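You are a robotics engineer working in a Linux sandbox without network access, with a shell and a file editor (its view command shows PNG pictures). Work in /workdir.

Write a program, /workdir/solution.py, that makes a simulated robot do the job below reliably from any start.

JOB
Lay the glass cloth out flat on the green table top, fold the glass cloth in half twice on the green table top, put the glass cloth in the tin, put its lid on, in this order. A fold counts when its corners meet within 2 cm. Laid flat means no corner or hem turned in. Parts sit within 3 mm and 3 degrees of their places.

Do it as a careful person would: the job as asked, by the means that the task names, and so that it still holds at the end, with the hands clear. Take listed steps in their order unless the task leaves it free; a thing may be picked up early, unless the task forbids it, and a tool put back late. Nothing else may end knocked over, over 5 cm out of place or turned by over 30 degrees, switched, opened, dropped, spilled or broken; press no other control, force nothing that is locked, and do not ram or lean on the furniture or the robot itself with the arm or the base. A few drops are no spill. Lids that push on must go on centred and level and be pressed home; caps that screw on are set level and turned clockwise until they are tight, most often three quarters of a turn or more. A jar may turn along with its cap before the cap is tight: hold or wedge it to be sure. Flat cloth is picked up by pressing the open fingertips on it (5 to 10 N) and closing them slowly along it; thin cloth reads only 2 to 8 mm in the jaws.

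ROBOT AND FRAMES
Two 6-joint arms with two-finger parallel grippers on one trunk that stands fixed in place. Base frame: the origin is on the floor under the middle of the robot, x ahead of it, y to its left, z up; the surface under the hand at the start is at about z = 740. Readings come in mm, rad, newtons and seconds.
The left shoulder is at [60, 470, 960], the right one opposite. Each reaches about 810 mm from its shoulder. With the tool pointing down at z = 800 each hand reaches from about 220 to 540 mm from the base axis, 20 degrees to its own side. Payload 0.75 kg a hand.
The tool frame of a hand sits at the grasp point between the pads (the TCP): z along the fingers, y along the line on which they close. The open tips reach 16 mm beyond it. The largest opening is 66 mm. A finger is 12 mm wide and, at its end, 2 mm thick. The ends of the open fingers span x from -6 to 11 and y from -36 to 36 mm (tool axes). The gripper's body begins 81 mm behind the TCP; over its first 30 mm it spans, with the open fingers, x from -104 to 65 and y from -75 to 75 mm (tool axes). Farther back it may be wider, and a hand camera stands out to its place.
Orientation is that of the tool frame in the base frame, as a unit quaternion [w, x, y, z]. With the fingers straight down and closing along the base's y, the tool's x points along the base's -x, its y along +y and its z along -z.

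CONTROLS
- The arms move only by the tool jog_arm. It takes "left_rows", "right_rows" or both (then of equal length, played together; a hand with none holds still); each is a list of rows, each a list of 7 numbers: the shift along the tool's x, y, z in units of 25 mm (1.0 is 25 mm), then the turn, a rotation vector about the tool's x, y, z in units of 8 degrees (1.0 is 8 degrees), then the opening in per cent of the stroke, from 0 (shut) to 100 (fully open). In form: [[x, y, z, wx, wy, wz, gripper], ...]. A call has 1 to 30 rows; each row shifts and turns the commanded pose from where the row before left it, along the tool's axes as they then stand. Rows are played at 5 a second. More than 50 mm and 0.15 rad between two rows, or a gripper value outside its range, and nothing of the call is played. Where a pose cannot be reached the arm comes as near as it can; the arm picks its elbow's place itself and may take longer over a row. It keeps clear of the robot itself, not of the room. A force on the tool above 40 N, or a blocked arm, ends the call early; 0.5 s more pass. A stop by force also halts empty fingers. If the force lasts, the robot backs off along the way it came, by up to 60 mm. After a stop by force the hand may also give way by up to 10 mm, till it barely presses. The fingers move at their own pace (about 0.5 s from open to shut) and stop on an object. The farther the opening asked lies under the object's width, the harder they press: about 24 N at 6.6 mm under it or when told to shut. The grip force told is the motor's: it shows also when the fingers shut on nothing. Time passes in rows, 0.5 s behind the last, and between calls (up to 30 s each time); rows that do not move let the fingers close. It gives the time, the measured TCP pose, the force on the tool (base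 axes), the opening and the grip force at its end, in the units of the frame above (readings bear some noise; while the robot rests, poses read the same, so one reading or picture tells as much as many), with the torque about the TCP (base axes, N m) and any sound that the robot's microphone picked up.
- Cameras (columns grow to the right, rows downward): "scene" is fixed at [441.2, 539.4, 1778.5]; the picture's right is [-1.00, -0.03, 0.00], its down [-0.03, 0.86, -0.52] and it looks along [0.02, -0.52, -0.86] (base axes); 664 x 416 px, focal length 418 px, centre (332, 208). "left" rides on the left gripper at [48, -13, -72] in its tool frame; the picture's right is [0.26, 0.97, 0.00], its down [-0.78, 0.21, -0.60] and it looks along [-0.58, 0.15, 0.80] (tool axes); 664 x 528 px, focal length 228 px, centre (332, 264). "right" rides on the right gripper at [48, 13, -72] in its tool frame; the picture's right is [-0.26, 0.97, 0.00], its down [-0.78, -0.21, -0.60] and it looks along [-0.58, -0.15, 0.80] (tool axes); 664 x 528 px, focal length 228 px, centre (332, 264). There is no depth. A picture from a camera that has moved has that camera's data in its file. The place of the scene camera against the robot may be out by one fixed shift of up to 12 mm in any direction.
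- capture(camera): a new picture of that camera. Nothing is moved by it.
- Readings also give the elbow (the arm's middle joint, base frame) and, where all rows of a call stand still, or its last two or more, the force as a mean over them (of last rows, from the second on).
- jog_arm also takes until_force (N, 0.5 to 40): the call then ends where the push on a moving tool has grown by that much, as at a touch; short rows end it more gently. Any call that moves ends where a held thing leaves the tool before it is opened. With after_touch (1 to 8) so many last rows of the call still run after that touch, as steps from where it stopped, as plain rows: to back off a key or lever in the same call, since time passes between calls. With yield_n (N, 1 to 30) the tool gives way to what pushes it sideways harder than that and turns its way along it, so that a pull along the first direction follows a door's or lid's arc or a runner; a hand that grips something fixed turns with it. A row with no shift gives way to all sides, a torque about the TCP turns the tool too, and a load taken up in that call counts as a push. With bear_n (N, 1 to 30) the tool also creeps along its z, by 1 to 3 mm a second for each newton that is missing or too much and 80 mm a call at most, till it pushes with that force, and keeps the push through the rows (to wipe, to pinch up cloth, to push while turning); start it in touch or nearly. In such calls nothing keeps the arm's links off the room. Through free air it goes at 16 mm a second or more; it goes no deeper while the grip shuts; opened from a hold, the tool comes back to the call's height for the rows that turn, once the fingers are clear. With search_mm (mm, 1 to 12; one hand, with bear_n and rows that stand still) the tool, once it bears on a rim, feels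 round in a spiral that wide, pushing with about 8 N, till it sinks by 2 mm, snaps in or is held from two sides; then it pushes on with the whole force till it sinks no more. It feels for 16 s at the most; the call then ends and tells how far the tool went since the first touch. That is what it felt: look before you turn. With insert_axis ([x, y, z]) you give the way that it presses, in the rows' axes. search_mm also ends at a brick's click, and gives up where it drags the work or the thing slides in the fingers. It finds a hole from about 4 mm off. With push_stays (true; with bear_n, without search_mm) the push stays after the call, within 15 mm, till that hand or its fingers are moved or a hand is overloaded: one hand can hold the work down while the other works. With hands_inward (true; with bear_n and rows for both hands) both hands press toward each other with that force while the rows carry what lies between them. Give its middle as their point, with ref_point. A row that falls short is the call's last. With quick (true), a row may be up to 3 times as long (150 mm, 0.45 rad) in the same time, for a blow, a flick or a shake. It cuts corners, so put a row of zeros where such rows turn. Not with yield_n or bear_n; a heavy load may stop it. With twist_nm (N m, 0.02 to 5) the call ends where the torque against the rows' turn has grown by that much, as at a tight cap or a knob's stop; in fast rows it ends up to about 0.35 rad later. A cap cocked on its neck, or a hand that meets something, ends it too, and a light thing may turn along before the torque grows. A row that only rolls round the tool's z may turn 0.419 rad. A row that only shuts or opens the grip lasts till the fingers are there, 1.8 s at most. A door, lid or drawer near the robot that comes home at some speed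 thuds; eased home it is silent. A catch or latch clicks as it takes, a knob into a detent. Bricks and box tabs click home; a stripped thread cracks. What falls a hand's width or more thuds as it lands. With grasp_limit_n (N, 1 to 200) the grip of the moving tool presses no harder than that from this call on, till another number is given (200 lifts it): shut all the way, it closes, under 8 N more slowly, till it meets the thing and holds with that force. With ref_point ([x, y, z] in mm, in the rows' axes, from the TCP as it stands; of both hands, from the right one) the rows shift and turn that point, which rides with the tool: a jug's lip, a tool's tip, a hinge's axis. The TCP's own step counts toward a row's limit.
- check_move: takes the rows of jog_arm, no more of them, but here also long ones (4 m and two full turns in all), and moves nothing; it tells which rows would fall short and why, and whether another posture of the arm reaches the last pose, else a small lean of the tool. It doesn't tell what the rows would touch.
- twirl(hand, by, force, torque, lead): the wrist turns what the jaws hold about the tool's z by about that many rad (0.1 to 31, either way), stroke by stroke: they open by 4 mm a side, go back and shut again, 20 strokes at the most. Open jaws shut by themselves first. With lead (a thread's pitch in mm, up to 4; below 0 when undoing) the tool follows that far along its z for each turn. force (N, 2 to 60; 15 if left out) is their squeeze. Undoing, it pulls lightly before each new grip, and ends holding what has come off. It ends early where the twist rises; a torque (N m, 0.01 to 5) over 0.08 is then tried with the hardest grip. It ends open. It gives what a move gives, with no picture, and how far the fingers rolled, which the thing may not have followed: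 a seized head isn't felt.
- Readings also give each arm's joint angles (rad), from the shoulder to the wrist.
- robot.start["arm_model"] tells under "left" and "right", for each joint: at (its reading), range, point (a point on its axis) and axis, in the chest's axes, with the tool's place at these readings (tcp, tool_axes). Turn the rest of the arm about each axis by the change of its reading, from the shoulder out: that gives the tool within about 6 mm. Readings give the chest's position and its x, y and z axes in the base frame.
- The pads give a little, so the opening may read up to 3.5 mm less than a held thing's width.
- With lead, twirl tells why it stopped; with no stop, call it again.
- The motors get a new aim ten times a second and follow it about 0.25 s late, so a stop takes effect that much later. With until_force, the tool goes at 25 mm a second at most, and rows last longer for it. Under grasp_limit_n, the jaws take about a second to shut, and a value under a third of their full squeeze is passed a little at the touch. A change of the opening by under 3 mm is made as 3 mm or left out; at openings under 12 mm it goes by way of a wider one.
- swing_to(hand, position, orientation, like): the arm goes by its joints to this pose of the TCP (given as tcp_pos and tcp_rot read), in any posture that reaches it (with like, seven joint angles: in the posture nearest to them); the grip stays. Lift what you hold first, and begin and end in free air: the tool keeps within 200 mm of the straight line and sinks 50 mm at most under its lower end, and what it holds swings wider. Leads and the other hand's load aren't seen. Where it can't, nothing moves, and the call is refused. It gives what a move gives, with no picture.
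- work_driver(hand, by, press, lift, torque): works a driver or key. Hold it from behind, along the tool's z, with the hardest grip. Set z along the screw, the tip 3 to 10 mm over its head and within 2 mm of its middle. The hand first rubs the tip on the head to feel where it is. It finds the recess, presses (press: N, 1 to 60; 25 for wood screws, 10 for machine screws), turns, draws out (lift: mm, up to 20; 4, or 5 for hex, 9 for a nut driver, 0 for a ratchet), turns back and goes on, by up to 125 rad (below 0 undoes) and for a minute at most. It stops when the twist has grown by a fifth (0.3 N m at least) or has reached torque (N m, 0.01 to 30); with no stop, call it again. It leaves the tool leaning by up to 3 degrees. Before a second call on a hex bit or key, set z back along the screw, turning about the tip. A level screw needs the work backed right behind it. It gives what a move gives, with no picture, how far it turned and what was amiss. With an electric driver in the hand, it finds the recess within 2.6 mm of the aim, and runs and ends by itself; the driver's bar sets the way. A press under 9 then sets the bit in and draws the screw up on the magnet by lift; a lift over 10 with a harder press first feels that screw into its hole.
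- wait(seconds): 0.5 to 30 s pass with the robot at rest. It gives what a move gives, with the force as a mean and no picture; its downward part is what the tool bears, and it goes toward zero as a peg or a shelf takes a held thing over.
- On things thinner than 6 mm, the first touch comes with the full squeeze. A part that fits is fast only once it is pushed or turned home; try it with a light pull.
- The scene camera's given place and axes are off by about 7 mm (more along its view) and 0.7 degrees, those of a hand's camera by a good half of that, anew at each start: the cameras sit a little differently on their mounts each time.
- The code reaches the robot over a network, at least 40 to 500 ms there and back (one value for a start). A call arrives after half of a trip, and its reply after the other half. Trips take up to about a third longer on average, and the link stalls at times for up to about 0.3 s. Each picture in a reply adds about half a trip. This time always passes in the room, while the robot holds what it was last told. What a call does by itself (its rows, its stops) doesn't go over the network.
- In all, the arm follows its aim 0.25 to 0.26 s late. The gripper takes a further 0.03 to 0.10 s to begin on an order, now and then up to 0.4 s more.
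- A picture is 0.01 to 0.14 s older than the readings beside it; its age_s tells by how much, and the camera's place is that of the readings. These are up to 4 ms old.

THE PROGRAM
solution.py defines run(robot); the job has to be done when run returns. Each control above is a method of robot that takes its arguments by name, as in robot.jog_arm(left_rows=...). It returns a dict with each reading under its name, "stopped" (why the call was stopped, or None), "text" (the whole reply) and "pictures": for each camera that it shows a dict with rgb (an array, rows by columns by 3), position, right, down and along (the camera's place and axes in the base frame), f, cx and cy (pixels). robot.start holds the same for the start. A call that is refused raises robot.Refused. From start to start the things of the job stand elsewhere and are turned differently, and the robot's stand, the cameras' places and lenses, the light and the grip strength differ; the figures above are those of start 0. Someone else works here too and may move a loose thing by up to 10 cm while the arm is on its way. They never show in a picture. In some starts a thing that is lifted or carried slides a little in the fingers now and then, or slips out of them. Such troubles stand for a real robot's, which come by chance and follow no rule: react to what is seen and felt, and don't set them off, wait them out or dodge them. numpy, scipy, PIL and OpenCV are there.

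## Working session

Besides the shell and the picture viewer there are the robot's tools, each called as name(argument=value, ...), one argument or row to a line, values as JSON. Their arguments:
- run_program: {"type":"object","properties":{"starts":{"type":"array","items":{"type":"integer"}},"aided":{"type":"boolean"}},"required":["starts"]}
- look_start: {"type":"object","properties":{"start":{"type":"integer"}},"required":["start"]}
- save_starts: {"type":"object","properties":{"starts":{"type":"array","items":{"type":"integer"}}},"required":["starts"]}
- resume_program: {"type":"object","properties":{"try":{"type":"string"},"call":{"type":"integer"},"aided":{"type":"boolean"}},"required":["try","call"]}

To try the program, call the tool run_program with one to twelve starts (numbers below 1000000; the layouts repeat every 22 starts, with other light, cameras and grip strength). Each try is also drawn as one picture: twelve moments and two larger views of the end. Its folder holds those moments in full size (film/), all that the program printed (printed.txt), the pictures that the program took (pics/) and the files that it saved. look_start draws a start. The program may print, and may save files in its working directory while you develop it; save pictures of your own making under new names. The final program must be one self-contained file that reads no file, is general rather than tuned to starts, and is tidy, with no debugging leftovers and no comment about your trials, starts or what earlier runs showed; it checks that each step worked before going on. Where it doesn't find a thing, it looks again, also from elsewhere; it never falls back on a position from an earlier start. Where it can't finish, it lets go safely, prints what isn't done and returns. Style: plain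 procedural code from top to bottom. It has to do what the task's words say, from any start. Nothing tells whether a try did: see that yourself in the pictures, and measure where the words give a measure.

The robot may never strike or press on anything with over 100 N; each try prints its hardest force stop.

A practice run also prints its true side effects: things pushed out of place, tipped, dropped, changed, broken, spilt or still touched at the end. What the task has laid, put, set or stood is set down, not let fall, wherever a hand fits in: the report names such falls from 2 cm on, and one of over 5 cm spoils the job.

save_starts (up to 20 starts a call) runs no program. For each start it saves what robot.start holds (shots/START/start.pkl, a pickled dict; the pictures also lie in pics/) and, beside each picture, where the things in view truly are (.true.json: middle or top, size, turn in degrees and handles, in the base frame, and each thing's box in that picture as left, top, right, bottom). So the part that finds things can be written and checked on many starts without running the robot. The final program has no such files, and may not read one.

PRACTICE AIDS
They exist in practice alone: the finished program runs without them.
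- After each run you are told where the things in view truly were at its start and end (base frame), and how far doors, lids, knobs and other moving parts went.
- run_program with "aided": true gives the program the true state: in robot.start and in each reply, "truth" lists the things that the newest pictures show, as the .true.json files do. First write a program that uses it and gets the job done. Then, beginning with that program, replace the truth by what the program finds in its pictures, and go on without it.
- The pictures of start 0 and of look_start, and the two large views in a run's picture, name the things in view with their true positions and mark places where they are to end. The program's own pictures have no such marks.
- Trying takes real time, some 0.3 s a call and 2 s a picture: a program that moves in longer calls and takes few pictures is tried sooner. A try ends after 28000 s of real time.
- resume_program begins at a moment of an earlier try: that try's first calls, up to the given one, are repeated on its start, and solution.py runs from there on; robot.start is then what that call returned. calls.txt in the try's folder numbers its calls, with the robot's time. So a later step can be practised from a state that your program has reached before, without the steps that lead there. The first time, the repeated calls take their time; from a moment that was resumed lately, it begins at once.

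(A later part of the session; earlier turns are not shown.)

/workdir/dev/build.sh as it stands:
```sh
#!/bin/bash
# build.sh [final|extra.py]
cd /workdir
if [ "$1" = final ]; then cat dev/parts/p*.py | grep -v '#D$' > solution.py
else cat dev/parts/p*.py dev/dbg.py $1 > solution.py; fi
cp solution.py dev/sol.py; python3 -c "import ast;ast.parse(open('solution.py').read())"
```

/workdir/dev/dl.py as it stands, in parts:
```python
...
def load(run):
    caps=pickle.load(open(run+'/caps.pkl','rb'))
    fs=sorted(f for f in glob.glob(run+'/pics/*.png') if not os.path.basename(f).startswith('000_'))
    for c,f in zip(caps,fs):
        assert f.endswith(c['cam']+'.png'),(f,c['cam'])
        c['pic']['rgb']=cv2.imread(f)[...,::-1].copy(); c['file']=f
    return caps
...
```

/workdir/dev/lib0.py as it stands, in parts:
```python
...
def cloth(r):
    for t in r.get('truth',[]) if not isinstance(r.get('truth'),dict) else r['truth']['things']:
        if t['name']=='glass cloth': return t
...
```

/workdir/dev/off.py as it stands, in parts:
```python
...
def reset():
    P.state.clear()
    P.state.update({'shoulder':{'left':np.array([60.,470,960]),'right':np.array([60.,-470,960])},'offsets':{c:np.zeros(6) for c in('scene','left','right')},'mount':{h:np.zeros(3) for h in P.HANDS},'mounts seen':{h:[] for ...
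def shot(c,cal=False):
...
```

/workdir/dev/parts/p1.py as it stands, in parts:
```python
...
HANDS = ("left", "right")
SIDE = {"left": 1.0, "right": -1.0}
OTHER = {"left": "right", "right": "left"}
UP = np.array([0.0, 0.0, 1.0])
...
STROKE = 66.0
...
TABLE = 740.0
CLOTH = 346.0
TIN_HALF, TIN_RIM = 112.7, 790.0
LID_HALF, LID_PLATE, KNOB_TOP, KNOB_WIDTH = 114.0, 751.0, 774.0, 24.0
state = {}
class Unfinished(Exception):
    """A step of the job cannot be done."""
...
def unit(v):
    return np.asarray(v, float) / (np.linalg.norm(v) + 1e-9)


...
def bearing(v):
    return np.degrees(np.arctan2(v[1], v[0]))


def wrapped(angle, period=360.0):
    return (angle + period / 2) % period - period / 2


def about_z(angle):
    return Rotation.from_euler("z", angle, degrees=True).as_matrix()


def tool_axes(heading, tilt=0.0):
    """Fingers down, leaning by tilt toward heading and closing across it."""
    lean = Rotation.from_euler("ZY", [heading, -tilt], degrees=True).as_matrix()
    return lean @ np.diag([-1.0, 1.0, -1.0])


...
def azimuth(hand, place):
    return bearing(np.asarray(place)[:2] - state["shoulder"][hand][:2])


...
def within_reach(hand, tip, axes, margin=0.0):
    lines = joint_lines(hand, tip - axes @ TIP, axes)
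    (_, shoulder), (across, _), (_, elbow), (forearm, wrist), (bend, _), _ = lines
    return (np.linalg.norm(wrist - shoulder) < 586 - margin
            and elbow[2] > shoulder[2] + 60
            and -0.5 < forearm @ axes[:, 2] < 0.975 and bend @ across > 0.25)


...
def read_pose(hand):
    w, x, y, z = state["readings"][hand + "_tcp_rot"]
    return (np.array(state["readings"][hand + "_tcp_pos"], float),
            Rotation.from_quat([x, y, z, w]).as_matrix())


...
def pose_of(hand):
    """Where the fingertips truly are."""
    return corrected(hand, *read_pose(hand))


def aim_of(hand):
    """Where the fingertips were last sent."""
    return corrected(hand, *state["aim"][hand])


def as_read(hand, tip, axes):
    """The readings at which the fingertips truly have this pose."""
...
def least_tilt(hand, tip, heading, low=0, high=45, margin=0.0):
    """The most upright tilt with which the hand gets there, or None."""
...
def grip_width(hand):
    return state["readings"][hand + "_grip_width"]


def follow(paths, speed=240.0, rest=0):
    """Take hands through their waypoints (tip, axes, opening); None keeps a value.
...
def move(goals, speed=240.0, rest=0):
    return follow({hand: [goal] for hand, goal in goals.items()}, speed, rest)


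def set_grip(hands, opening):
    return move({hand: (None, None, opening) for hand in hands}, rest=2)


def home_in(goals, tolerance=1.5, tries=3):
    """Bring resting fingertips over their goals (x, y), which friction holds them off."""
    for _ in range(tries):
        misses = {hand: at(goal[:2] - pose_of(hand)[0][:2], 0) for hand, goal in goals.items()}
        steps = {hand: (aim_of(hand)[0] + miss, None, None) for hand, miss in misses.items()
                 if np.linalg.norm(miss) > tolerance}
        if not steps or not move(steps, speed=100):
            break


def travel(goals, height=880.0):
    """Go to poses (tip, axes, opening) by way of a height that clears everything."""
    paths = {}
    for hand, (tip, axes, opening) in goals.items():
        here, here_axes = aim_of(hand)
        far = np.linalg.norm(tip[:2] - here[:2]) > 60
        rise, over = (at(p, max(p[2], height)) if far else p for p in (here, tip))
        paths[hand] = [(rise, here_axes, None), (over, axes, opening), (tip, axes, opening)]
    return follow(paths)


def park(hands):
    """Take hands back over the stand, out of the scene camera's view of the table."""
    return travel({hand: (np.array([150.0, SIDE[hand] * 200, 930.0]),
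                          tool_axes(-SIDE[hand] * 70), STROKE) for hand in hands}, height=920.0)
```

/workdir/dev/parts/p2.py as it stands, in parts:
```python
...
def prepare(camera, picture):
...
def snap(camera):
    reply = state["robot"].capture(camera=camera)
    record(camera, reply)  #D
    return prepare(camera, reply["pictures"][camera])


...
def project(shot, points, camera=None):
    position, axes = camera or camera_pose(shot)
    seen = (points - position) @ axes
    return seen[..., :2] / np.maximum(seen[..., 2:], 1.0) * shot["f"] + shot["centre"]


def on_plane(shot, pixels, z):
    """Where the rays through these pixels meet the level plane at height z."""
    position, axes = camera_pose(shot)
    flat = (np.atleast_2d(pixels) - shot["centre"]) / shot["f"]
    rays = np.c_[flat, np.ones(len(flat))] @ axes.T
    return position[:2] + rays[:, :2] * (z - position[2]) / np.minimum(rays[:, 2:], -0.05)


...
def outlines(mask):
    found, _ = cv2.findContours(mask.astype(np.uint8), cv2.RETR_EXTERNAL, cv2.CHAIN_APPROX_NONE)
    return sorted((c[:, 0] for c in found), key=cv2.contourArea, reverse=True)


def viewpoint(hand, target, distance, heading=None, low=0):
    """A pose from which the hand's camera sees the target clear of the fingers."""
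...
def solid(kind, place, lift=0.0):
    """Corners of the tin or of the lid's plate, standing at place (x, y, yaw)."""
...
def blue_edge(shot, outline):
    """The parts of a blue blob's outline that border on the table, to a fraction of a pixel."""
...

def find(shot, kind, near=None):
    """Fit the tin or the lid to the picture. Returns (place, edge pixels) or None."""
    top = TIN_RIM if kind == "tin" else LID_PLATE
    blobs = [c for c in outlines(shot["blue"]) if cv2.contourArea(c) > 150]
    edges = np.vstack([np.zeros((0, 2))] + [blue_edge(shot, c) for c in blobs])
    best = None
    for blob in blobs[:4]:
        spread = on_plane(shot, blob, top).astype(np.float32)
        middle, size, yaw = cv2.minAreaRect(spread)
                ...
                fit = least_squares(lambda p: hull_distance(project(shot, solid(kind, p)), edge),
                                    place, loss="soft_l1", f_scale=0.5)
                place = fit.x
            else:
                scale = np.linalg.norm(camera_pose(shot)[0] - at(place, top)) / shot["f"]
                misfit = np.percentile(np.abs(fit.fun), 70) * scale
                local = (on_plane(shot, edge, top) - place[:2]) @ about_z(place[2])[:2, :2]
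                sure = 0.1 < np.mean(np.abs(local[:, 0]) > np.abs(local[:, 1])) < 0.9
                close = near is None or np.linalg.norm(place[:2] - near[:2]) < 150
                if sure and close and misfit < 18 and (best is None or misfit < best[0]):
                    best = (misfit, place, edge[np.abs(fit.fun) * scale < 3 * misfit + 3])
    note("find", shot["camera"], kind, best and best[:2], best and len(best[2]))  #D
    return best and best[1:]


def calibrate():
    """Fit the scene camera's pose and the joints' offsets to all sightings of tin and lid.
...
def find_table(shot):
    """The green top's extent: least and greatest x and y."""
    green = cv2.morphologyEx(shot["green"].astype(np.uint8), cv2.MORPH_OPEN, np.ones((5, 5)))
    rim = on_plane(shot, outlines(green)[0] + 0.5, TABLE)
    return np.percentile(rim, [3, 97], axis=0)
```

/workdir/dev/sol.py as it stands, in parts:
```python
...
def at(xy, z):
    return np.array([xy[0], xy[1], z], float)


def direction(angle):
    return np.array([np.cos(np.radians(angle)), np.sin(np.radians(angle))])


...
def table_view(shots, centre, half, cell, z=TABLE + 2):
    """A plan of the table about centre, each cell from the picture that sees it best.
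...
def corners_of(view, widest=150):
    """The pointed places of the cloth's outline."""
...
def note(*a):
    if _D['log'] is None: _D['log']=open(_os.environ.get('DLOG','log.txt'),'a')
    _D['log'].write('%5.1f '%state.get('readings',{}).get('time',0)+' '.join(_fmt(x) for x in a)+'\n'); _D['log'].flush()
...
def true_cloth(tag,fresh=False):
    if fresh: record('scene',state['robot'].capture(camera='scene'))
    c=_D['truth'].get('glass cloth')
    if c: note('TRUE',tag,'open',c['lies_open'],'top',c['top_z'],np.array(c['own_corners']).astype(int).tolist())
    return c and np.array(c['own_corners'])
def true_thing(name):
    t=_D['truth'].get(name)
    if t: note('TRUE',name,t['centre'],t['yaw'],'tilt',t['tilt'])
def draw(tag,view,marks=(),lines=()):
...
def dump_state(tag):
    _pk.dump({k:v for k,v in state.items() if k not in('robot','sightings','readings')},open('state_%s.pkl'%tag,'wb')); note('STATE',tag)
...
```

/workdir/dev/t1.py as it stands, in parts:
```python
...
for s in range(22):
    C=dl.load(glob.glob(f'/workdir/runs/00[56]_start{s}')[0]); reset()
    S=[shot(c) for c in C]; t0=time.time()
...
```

```bash
cd /workdir/dev; python3 t1.py | grep no | tr '\n' ';'; cat > t2.py <<'E'
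from off import *
for s,i,k in ((2,1,'tin'),(9,1,'tin'),(19,0,'lid')):
    C=dl.load(glob.glob(f'/workdir/runs/00[56]_start{s}')[0]); reset()
    S=shot(C[i]); a=P.find(shot(C[2]),k); print(a[0],P.find(S,k) and P.find(S,k)[0])
    for c in P.outlines(S['blue'])[:3]: print(cv2.contourArea(c),cv2.minAreaRect(P.on_plane(S,c,790).astype(np.float32)),len(P.blue_edge(S,c)))
E
python3 t2.py
```

```text
2 no hand tin;4 no hand tin;5 no hand tin;6 no hand tin;9 no hand tin;15 no hand tin;18 no hand tin;19 no hand lid;21 no hand lid;[425.8 271.1  82. ] [ 415.4 -393.4    1.2]
30833.0 ((414.3169860839844, -394.2054443359375), (225.41824340820312, 224.74977111816406), 1.4962764978408813) 688
2152.0 ((471.5567932128906, 80.35370635986328), (123.5697021484375, 72.44320678710938), 39.35350799560547) 93
1.0 ((292.9462890625, -533.497802734375), (15.9435396194458, 1.1227498054504395), 1.4511008262634277) 20
[408.2 107.   33.1] [ 414.  -465.2   84.2]
30386.5 ((414.2345886230469, -465.97613525390625), (226.44818115234375, 229.60911560058594), 83.79544067382812) 614
[ 412.1 -339.    88.7] [396.3 221.6   2.2]
28820.0 ((393.9291076660156, 223.37612915039062), (206.8174591064453, 206.99012756347656), 2.2677524089813232) 521
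3032.5 ((492.0089111328125, -372.9815673828125), (118.05035400390625, 300.7608947753906), 2.0222530364990234) 27
502.5 ((442.9140319824219, 543.0886840820312), (32.15070343017578, 19.38601303100586), 81.88011932373047) 0
```

```bash
cd /workdir; python3 - <<'E'
s=open('/workdir/dev/parts/p2.py').read()
s=s.replace('''def find(shot, kind, near=None):''','''def shows_knob(shot, place):
    """Whether there is something dark where the knob of a lid at this place would be."""
    probes = np.array([at(place[:2] + 7 * direction(angle), z)
                       for angle in range(0, 360, 45) for z in (756, 764, 772)])
    pixels = project(shot, probes).T[::-1]
    dark = ~(shot["blue"] | shot["white"] | shot["green"])
    note("knob", shot["camera"], place, map_coordinates(dark.astype(float), pixels, order=0).mean())  #D
    return map_coordinates(dark.astype(float), pixels, order=0).mean() > 0.25


def find(shot, kind, near=None):''')
s=s.replace('''                close = near is None or np.linalg.norm(place[:2] - near[:2]) < 150
                if sure and close and misfit''','''                if near is None:
                    likely = shows_knob(shot, place) == (kind == "lid")
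                else:
                    likely = np.linalg.norm(place[:2] - near[:2]) < 150
                if sure and likely and misfit''')
open('/workdir/dev/parts/p2.py','w').write(s)
E
dev/build.sh; cd dev; python3 t1.py | grep no | tr '\n' ';'; grep knob /tmp/dlog.txt | awk '{printf "%s ",$NF}'
```

```text
0 no lid;1 no lid;2 no hand tin;2 no hand lid;0.08 0.00 0.08 0.00 0.17 0.00 0.08 0.00 0.12 0.04 1.00 Traceback (most recent call last):
  File "/workdir/dev/t1.py", line 25, in <module>
    pickle.dump((v,P._D['truth']['glass cloth'],P.state['sightings'][0]['place']),open(f'/tmp/heap{s}.pkl','wb'))
                                                ~~~~~~~~~~~~~~~~~~~~^^^
IndexError: list index out of range
```

View /workdir/view/heaps.png

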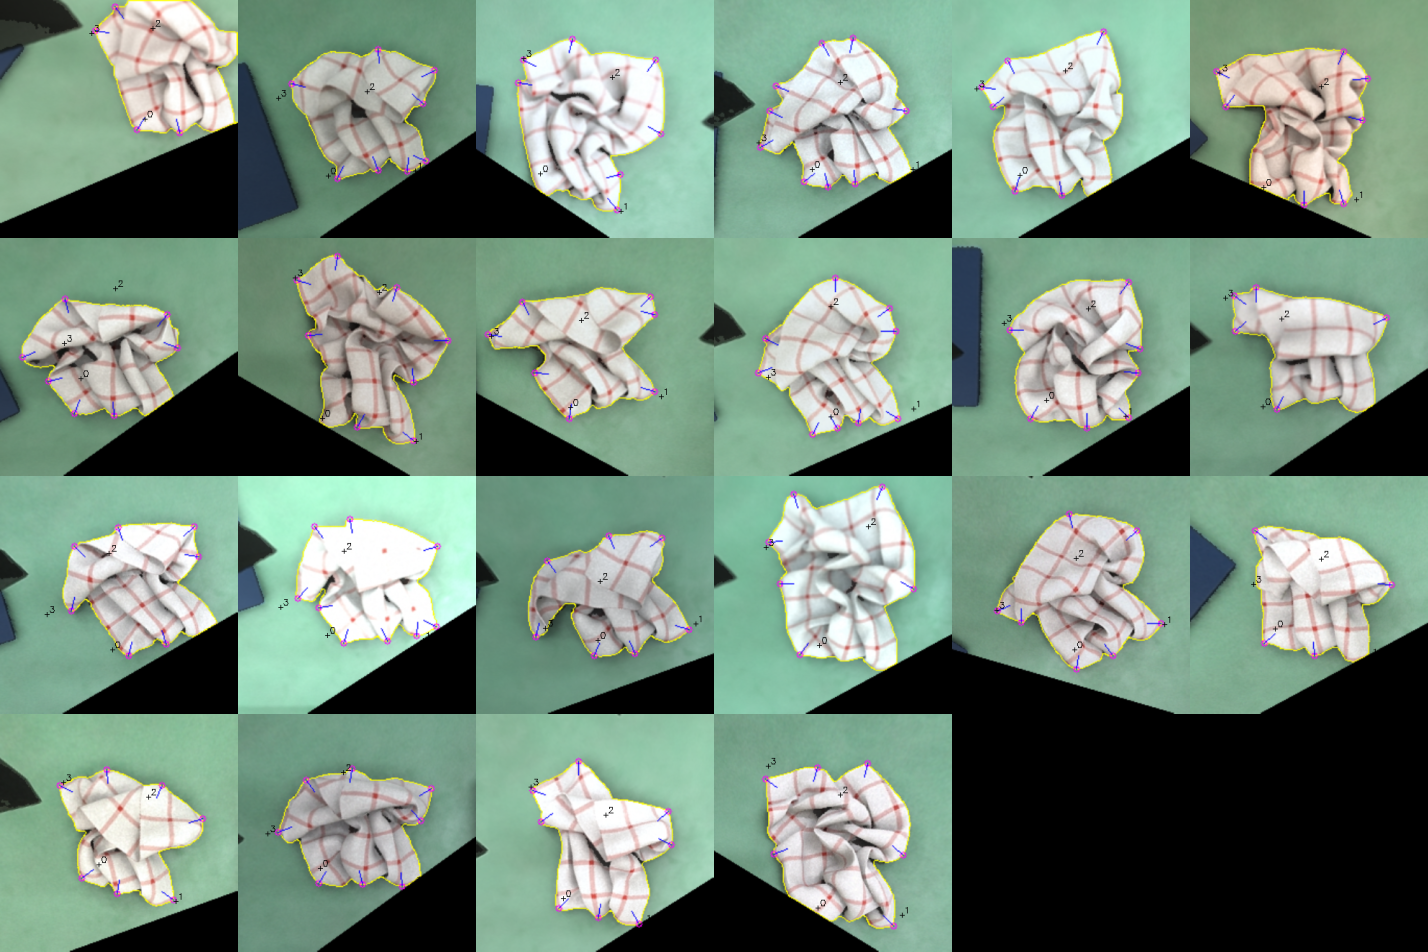

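```bash
cd /workdir; python3 - <<'E'
s=open('/workdir/dev/parts/p2.py').read()
a=s.index('    probes = np.array([at(place[:2] + 7'); b=s.index('def find(shot')
s=s[:a]+'''    def brightness(radius, heights):
        probes = np.array([at(place[:2] + radius * direction(angle), z)
                           for angle in range(0, 360, 30) for z in heights])
        return map_coordinates(shot["smooth"][..., 2], project(shot, probes).T[::-1] - 0.5, order=1)

    note("knob", shot["camera"], place, np.percentile(brightness(6, (756, 764, 772)), 30) / np.median(brightness(45, [751])))  #D
    return np.percentile(brightness(6, (756, 764, 772)), 30) < 0.6 * np.median(brightness(45, [751]))


'''+s[b:]
open('/workdir/dev/parts/p2.py','w').write(s)
s=open('/workdir/dev/parts/p1.py').read()
a=s.index('def home_in'); b=s.index('def travel')
s=s[:a]+'''def home_in(goals, tolerance=1.5, tries=3):
    """Bring resting fingertips onto their goals, which friction and weight hold them off.

    A goal without a height leaves the height as it is.
    """
    for _ in range(tries):
        steps = {}
        for hand, goal in goals.items():
            miss = np.zeros(3)
            miss[:len(goal)] = goal - pose_of(hand)[0][:len(goal)]
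            if np.linalg.norm(miss) > tolerance:
                steps[hand] = (aim_of(hand)[0] + miss, None, None)
        if not steps or not move(steps, speed=100):
            break


'''+s[b:]
open('/workdir/dev/parts/p1.py','w').write(s)
E
cat > dev/parts/p4.py <<'E'

# ---------------------------------------------------------------- the lid

def locate(kind):
    """The rough place of the tin or lid: from the scene camera, else from the hands."""
    found = find(snap("scene"), kind)
    if not found:
        park(HANDS)
        found = find(snap("scene"), kind)
    for hand in HANDS:
        for y in (350, 150, -50):
            if not found:
                park([OTHER[hand]])
                travel({hand: viewpoint(hand, np.array([450.0, SIDE[hand] * y, TABLE]), 480)})
                found = find(snap(hand), kind)
    if not found:
        raise Unfinished("the %s is nowhere to be seen" % kind)
    return found[0]


def sight(kind, place, cameras):
    """Measure a thing with several cameras at once and calibrate them against it.

    Returns its place, or None if the first camera does not see it.
    """
    views = []
    for camera in cameras:
        shot = snap(camera)
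        found = find(shot, kind, place)
        if found:
            views.append((shot, found[1]))
            place = found[0] if camera == cameras[0] else place
        elif camera == cameras[0]:
            return None
    state["sightings"].append({"kind": kind, "place": place, "views": views})
    calibrate()
    true_thing("tin" if kind == "tin" else "tin lid")  #D
    return state["sightings"][-1]["place"]


def measure_lid(hand, place):
    """Look at the lid from above with one hand and from the side with the other."""
    for _ in range(3):
        target = at(place, LID_PLATE)
        travel({hand: viewpoint(hand, target, 400),
                OTHER[hand]: viewpoint(OTHER[hand], target, 560, low=39)})
        seen = sight("lid", place, (hand, OTHER[hand], "scene"))
        if seen is not None:
            return seen
        place = locate("lid")
    raise Unfinished("the lid cannot be measured")


def measure_tin(place):
    for _ in range(3):
        travel({"right": viewpoint("right", at(place, TIN_RIM), 380)})
        seen = sight("tin", place, ("right",))
        if seen is not None and np.linalg.norm(seen[:2] - place[:2]) < 45:
            state["tin"] = seen
            return
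        place = locate("tin") if seen is None else seen
    raise Unfinished("the tin cannot be measured")


def holds_knob(hand):
    return abs(grip_width(hand) - KNOB_WIDTH) < 4.5


def take_knob(hand, place):
    """Grip the lid by its knob. Returns where the lid lay."""
    for _ in range(5):
        heading = azimuth(hand, place)
        tilt = least_tilt(hand, at(place, KNOB_TOP), heading, margin=12)
        if tilt is None:
            raise Unfinished("the lid is out of reach")
        axes = tool_axes(heading, tilt)
        travel({hand: (at(place, KNOB_TOP + 75), axes, STROKE)})
        found = find(snap(hand), "lid", place)
        true_thing("tin lid")  #D
        if not found or np.linalg.norm(found[0][:2] - place[:2]) > 25:
            place = found[0] if found else locate("lid")
            continue
        place = found[0]
        tip = at(place, KNOB_TOP - 9) + 8 * axes[:, 2]
        move({hand: (tip + 8 * UP, axes, STROKE)}, speed=150)
        home_in({hand: tip}, tolerance=2.0)
        set_grip([hand], 0)
        if holds_knob(hand):
            return place
        set_grip([hand], STROKE)
        move({hand: (tip + 90 * UP, axes, STROKE)})
    raise Unfinished("the lid's knob cannot be gripped")


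def lid_carried_to(hand, place, goals):
    """The hand's pose that puts the gripped lid on the first goal (x, y, yaw) within reach."""
    tip, axes = pose_of(hand)
    axes = aim_of(hand)[1]
    for goal in goals:
        turns = wrapped(goal[2] - place[2], 90) + np.array([0, -90, 90])
        wanted = azimuth(hand, goal) - bearing(-axes[:, 0])
        for turn in sorted(turns, key=lambda t: abs(wrapped(t - wanted))):
            end = at(goal, 0) + about_z(turn) @ (tip - at(place, 0)), about_z(turn) @ axes
            if within_reach(hand, *end) and within_reach(hand, end[0] + 30 * UP, end[1]):
                return end
    raise Unfinished("there is no place for the lid within reach")


def shift_lid(hand, place, goals):
    """Move the lid over the table to one of the goals, low enough not to fall."""
    for _ in range(4):
        place = take_knob(hand, place)
        tip, axes = lid_carried_to(hand, place, goals)
        follow({hand: [(aim_of(hand)[0] + 28 * UP, None, None), (tip + 24 * UP, axes, None)]}, speed=150)
        carried = holds_knob(hand)
        if carried:
            move({hand: (tip - 7 * UP, axes, None)}, speed=60)
        set_grip([hand], STROKE)
        move({hand: (tip + 95 * UP, axes, STROKE)})
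        found = find(snap(hand), "lid", at(tip, goals[0][2]))
        true_thing("tin lid")  #D
        place = found[0] if found else locate("lid")
        if np.linalg.norm(place[:2] - tip[:2]) < 25 and abs(wrapped(place[2] - goals[0][2], 90)) < 12:
            return place
    raise Unfinished("the lid cannot be moved")


def make_room():
    """Find the things, choose where the cloth is to lie and put the lid aside."""
    park(HANDS)
    lid, tin = locate("lid"), locate("tin")
    lid = measure_lid("left", lid)
    measure_tin(tin)
    state["top"] = find_table(snap("scene"))
    side = state["top"][1, 1] - LID_HALF - 18
    nearest = solid("tin", state["tin"])[:, 1].max() + CLOTH / 2 + 28
    state["middle"] = max(nearest, min(0.0, side - LID_HALF - CLOTH / 2 - 35))
    note("top", state["top"], "middle", state["middle"])  #D
    if solid("lid", lid)[:, 1].min() < state["middle"] + CLOTH / 2 + 45:
        y = min(side, state["middle"] + CLOTH / 2 + LID_HALF + 70)
        lid = shift_lid("left", lid, [np.array([x, y, 0.0]) for x in (450, 490, 410, 530, 570)])
    state["lid"] = lid

E
cat > dev/parts/p5.py <<'E'

# ---------------------------------------------------------------- handling the cloth

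NEAR_HEM = 250.0
PINCH_OPENING, PINCH_DEPTH, PINCH_INSET = 40.0, 14.0, 22.0


def survey(centre=None):
    """Look at the whole cloth with both hands; returns its plan."""
    for attempt in range(4):
        if centre is None:
            if attempt:
                park(HANDS)
            view = table_view([snap("scene")], state["top"].mean(axis=0), 510, 3.0)
            if view["outline"] is None or view["area"] < 0.08 * CLOTH ** 2:
                continue
            centre = view["centre"]
        travel({hand: viewpoint(hand, at(centre + [0, SIDE[hand] * 85], TABLE), 370,
                                heading=-SIDE[hand] * 85, low=21) for hand in HANDS})
        view = table_view([snap(camera) for camera in HANDS + ("scene",)], centre, 330, 1.5)
        true_cloth("survey")  #D
        if view["outline"] is None or view["area"] < 0.12 * CLOTH ** 2:
            centre = None
        elif np.linalg.norm(view["centre"] - centre) > 70 and attempt < 3:
            centre = view["centre"]
        else:
            return view
    raise Unfinished("the cloth is nowhere to be seen")


def pinch_axes(hand, place, ridge):
    """Tool axes for a pinch whose ridge runs about along that bearing, and what they cost."""
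    best = None, np.inf
    for swing in range(-100, 101, 10):
        heading = azimuth(hand, place) + swing
        tilt = least_tilt(hand, at(place, TABLE), heading, margin=10)
        if tilt is not None:
            cost = tilt + 0.4 * abs(wrapped(heading - ridge, 180)) + 0.05 * abs(swing)
            if cost < best[1]:
                best = tool_axes(heading, tilt), cost
    return best


def hover(aims):
    """Hold the open hands over places on the table: aims maps a hand to (place, axes)."""
    travel({hand: (at(place, TABLE + 75) - at(axes[:, 2], 0) * 60, axes, STROKE)
            for hand, (place, axes) in aims.items()}, height=860.0)


def corner_below(hand, corner, radius):
    """Find a corner of the cloth again from close by, no farther off than radius."""
    view = table_view([snap(hand)], corner["place"], 110, 0.7)
    costs = [(np.linalg.norm(c["place"] - corner["place"]) + 0.3 * c["angles"][:2].mean()
              + 0.3 * abs(wrapped(c["inward"] - corner["inward"])), k, c)
             for k, c in enumerate(corners_of(view))
             if np.linalg.norm(c["place"] - corner["place"]) < radius
             and abs(wrapped(c["inward"] - corner["inward"])) < 75]
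    draw("hover" + hand[0], view, [corner["place"]], [(c["place"], c["place"] + 20 * direction(c["inward"])) for _, _, c in sorted(costs)[:1]])  #D
    note("corner", hand, corner["place"], costs and min(costs)[2])  #D
    return min(costs)[2] if costs else None


def holds_cloth(hand):
    return 0.35 < grip_width(hand) < 14


def pinch(aims, opening=None, depth=None):
    """Press the open fingertips on the cloth and close them; aims as for hover."""
    opening, depth = opening or PINCH_OPENING, depth or PINCH_DEPTH
    move({hand: (at(place, TABLE + 14), axes, opening) for hand, (place, axes) in aims.items()}, speed=150)
    home_in({hand: place for hand, (place, _) in aims.items()}, tolerance=2.0, tries=2)
    move({hand: (at(aim_of(hand)[0][:2] - 3 * direction(azimuth(hand, place)), TABLE - depth), None, None)
          for hand, (place, _) in aims.items()}, speed=50)
    note("pressed", {hand: pose_of(hand)[0] - at(place, TABLE) for hand, (place, _) in aims.items()})  #D
    [snap(hand) for hand in aims if PRESS_PICS]  #D
    set_grip(aims, 0)
    move({hand: (at(pose_of(hand)[0], TABLE + 35), None, None) for hand in aims}, speed=100)
    return all(holds_cloth(hand) for hand in aims)


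def let_go(hands):
    """Open the fingers just over the table and draw them up out of the cloth."""
    move({hand: (at(aim_of(hand)[0], TABLE + 2), None, None) for hand in hands}, speed=100)
    set_grip(hands, 36)
    move({hand: (at(aim_of(hand)[0], TABLE + 90), None, None) for hand in hands}, speed=150)


def carrying(hand, tip, heading):
    """A waypoint at tip, as upright and as near to that heading as the arm allows."""
    for share in (0.0, 0.35, 0.7, 1.0):
        turned = heading + share * wrapped(azimuth(hand, tip) - heading)
        tilt = least_tilt(hand, tip, turned, high=78)
        if tilt is not None:
            return tip, tool_axes(turned, tilt), None
    return None


def pair_at(x, z, span, heading=35.0):
    """Waypoints for both hands holding a hem across the middle, or None if out of reach."""
    goals = {hand: carrying(hand, np.array([x, state["middle"] + SIDE[hand] * span / 2, z]),
                            -SIDE[hand] * heading) for hand in HANDS}
    return goals if all(goals.values()) else None


def follow_pairs(pairs, speed):
    pairs = [pair for pair in pairs if pair]
    return follow({hand: [pair[hand] for pair in pairs] for hand in HANDS}, speed)


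# ---------------------------------------------------------------- laying it flat

def flatness_faults(view):
    """What keeps the cloth from counting as flat; empty if nothing does."""
    corners = sorted(corners_of(view, widest=125), key=lambda corner: corner["index"])
    if len(corners) != 4:
        return "%d corners show" % len(corners)
    outline, faults = view["outline"], []
    for corner, following in zip(corners, corners[1:] + corners[:1]):
        hem = following["place"] - corner["place"]
        stretch = np.roll(outline, -corner["index"], axis=0)
        stretch = stretch[:(following["index"] - corner["index"]) % len(outline)]
        bulge = (stretch - corner["place"]) @ unit([hem[1], -hem[0]])
        note("hem", np.linalg.norm(hem), bulge.min(), bulge.max(), corner["angles"])  #D
        if abs(np.linalg.norm(hem) - CLOTH) > 20 or np.abs(bulge).max() > 12:
            faults.append("a hem is short or bent")
        if corner["angles"][1] > 104:
            faults.append("a corner is blunt")
    return ", ".join(faults)


def bluntness(corner):
    return np.maximum(corner["angles"] - 95, 0).mean()


def grip_point(corner):
    return corner["place"] + PINCH_INSET * direction(corner["inward"])


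def choose_hem(view, luck):
    """The two corners most likely to end one hem, by hand, and the best single corner."""
    corners, around = corners_of(view), len(view["outline"])
    heaped = view["area"] < 0.42 * CLOTH ** 2
    for corner in corners:
        corner["doubt"] = (bluntness(corner) * (0.5 if heaped else 1.0) + luck()
                           + (corner["place"][0] - view["centre"][0]) * (0.4 if heaped else 0.0))
        corner["effort"] = {hand: pinch_axes(hand, grip_point(corner), corner["inward"])[1] for hand in HANDS}
    options = []
    for left in corners:
        for right in corners:
            gap = left["place"] - right["place"]
            apart = abs(wrapped(left["index"] - right["index"], around)) / around
            if 70 < np.linalg.norm(gap) < CLOTH + 25 and abs(wrapped(bearing(gap) - 90)) < 115:
                cost = left["doubt"] + right["doubt"] + 200 * max(abs(apart - 0.23) - 0.05, 0)
                effort = left["effort"]["left"] + right["effort"]["right"]
                options.append((cost + 0.15 * min(effort, 200) + 0.1 * abs(wrapped(bearing(gap) - 90)),
                                np.isfinite(effort), {"left": left, "right": right}))
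    options.sort(key=lambda option: option[0])
    note("options", [(o[0], o[1], o[2]["left"]["place"], o[2]["right"]["place"]) for o in options[:3]])  #D
    draw("survey", view, [c["place"] for c in corners], [(o[2]["left"]["place"], o[2]["right"]["place"]) for o in options[:1]])  #D
    for cost, reachable, pair in options:
        if reachable and cost < options[0][0] + 15:
            return pair
    return None


def take_corner(hand, corner, radius=35):
    """Look closely at a corner and pinch it, farther in if the first try comes up empty."""
    for extra in (0, 10):
        axes, _ = pinch_axes(hand, grip_point(corner), corner["inward"])
        if axes is None:
            return False
        hover({hand: (grip_point(corner), axes)})
        corner = corner_below(hand, corner, radius)
        if corner is None:
            return False
        place = grip_point(corner) + extra * direction(corner["inward"])
        axes, _ = pinch_axes(hand, place, corner["inward"])
        if axes is not None and pinch({hand: (place, axes)}):
            return True
    return False


def pull_cloth(view, luck):
    """Draw the cloth by one corner to where both hands reach it, which also opens it."""
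    goal = np.array([430.0, state["middle"] / 2])
    way = goal - view["centre"]
    way = way if np.linalg.norm(way) > 40 else 90 * direction(180 + 6 * luck())
    options = []
    for corner in corners_of(view, widest=165):
        for hand in HANDS:
            end = corner["place"] + way + 25 * unit(way)
            end = np.array([max(end[0], NEAR_HEM + 30), end[1]])
            effort = pinch_axes(hand, grip_point(corner), corner["inward"])[1]
            if np.isfinite(effort) and carrying(hand, at(end, TABLE + 5), azimuth(hand, end)):
                lead = (corner["place"] - view["centre"]) @ unit(way)
                options.append((0.3 * (bluntness(corner) + effort) - lead + luck(), hand, corner, end))
    if not options:
        raise Unfinished("the cloth is out of reach")
    _, hand, corner, end = min(options, key=lambda option: option[0])
    note("pull", hand, corner["place"], end)  #D
    park([OTHER[hand]])
    if take_corner(hand, corner):
        move({hand: carrying(hand, at(end, TABLE + 30), azimuth(hand, end))}, speed=150)
        let_go([hand])
    return view["centre"] + way


def take_hem(pair):
    """Pinch both corners, the less distinct first. Returns the distance between the hands."""
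    first, second = sorted(HANDS, key=lambda hand: -bluntness(pair[hand]))
    gap = pair[first]["place"] - pair[second]["place"]
    clear = at(pair[second]["place"] - unit(gap) * 130, TABLE + 180)
    clear[0] = max(clear[0], NEAR_HEM)
    waiting = carrying(second, clear, azimuth(second, clear))
    travel({second: waiting}) if waiting else park([second])
    if not take_corner(first, pair[first]):
        return None
    if np.linalg.norm(gap) < 230:
        aside = at(pair[second]["place"] + 215 * unit(gap), TABLE + 70)
        move({first: carrying(first, aside, azimuth(first, aside)) or (aside, None, None)}, speed=150)
    if not take_corner(second, pair[second], radius=35 if np.linalg.norm(gap) >= 230 else 70):
        let_go([first])
        return None
    return np.linalg.norm(pose_of("left")[0] - pose_of("right")[0])


def stretch_hem(span):
    """Lift the cloth clear of the table and part the hands until it is taut."""
    follow_pairs([pair_at(440, TABLE + 170, span - 15), pair_at(520, TABLE + 400, span - 15)], 240)
    while span < CLOTH + 50 and all(holds_cloth(hand) for hand in HANDS):
        span += 24 if span < CLOTH - 70 else 14
        follow_pairs([pair_at(520, TABLE + 400, span)], 120)
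        reached = pose_of("left")[0][1] - pose_of("right")[0][1]
        note("span", span, reached, span - reached)  #D
        if span - reached > 15:
            return reached
    return span


def lay_down(span):
    """Drag the hanging cloth onto the table, from far to near, and let go."""
    far = next(x for x in range(720, 400, -20) if pair_at(x, TABLE + 390, span))
    follow_pairs([pair_at(far, TABLE + 390, span)], 200)
    true_cloth("hang", True)  #D
    end = NEAR_HEM + 14
    follow_pairs([pair_at(far - 10, TABLE + 350, span)]
                 + [pair_at(end + (far - end) * share, TABLE + z, span, 45) for share, z in
                    ((0.75, 255), (0.5, 150), (0.25, 60), (0.1, 25), (0.0, 12))], 200)
    let_go(HANDS)


def lay_flat():
    """Hang the cloth by a hem and drag it out, until it lies flat. Returns its plan."""
    generator = np.random.default_rng(0)
    centre = None
    for attempt in range(FLAT_TRIES):
        def luck():
            return generator.normal(0, 3.0 * attempt)

        view = survey(centre)
        faults = flatness_faults(view)
        note("ROUND", attempt, "area", view["area"] / CLOTH ** 2, faults)  #D
        if not faults:
            draw("flat", view)  #D
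            return view
        pair = choose_hem(view, luck)
        if pair is None:
            centre = pull_cloth(view, luck)
            continue
        span, centre = take_hem(pair), view["centre"]
        if span:
            span = stretch_hem(span)
            if not all(holds_cloth(hand) for hand in HANDS):
                note("SLIPPED")  #D
            lay_down(span)
            centre = np.array([NEAR_HEM + CLOTH / 2, state["middle"]])
    raise Unfinished("the cloth does not come to lie flat")

E
cat > dev/parts/p9.py <<'E'

# ---------------------------------------------------------------- the job

def begin(robot):
    start = robot.start
    state.clear()
    state.update({"robot": robot, "readings": start, "sightings": [], "table colour": {},
                  "offsets": {camera: np.zeros(6) for camera in ("scene",) + HANDS},
                  "mount": {hand: np.zeros(3) for hand in HANDS},
                  "mounts seen": {hand: [] for hand in HANDS}})
    state["shoulder"] = {hand: np.add(start["chest position"], start["arm_model"][hand]["point"][1])
                         for hand in HANDS}
    state["aim"] = {hand: read_pose(hand) for hand in HANDS}
    state["opening"] = {hand: 100.0 for hand in HANDS}
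    for hand in HANDS:
        prepare(hand, start["pictures"][hand])

E
cat > dev/x1.py <<'E'
FLAT_TRIES=3; PRESS_PICS=True
def run(robot):
    begin(robot)
    try:
        make_room()
        dump_state('room')
        # probe the stand's keep-out zone
        for x in (262,240,220,200):
            p,R=state['aim']['left']; g=as_read('left',np.array([x,170,745.]),tool_axes(-45))
            rv=Rotation.from_matrix(R.T@g[1]).as_rotvec()
            note('CHECK',x,robot.check_move(left_rows=[[*map(float,R.T@(g[0]-p)/25),*map(float,np.degrees(rv)/8),100]])['text'][:300])
        lay_flat()
    except Unfinished as e:
        note('UNFINISHED',e)
        try: draw('last',survey(np.array([NEAR_HEM+CLOTH/2,state['middle']])))
        except Unfinished: pass
    dump_state('end')
E
dev/build.sh dev/x1.py; cd dev;  python3 t1.py | grep no | tr '\n' ';'; grep knob /tmp/dlog.txt | awk '{printf "%s ",$NF}'
```

```text
0 no lid;2 no tin;4 no tin;5 no tin;9 no lid;15 no hand tin;16 no lid;18 no lid;21 no lid;0.63 0.98 0.67 0.98 0.57 0.98 0.60 0.97 0.42 0.23 0.23 0.97 0.99 0.97 0.26 0.36 0.22 1.01 0.18 0.17 1.00 0.37 0.98 0.59 0.96 1.01 0.31 1.00 0.24 0.51 0.98 0.19 1.00 0.97 0.54 0.96 1.01 0.97 0.32 0.98 0.26 0.57 0.98 0.49 0.97 0.20 0.98 0.59 0.95 0.24 0.99 0.53 0.99 0.96 0.97 0.96 0.24 0.99 0.97 1.00 0.26 1.02 0.65 1.02 0.62 0.97 0.26 0.98 0.25 0.98 0.53 0.98 0.69 0.51 0.89 0.31 1.01 0.96 0.92 0.96 0.23 0.62 0.99 0.62 0.99 
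```

```bash
cd /workdir; sed -i 's/30) < 0.6 \* np.median/30) < 0.8 * np.median/' dev/parts/p2.py; dev/build.sh dev/x1.py
```

```text
(no output)
```

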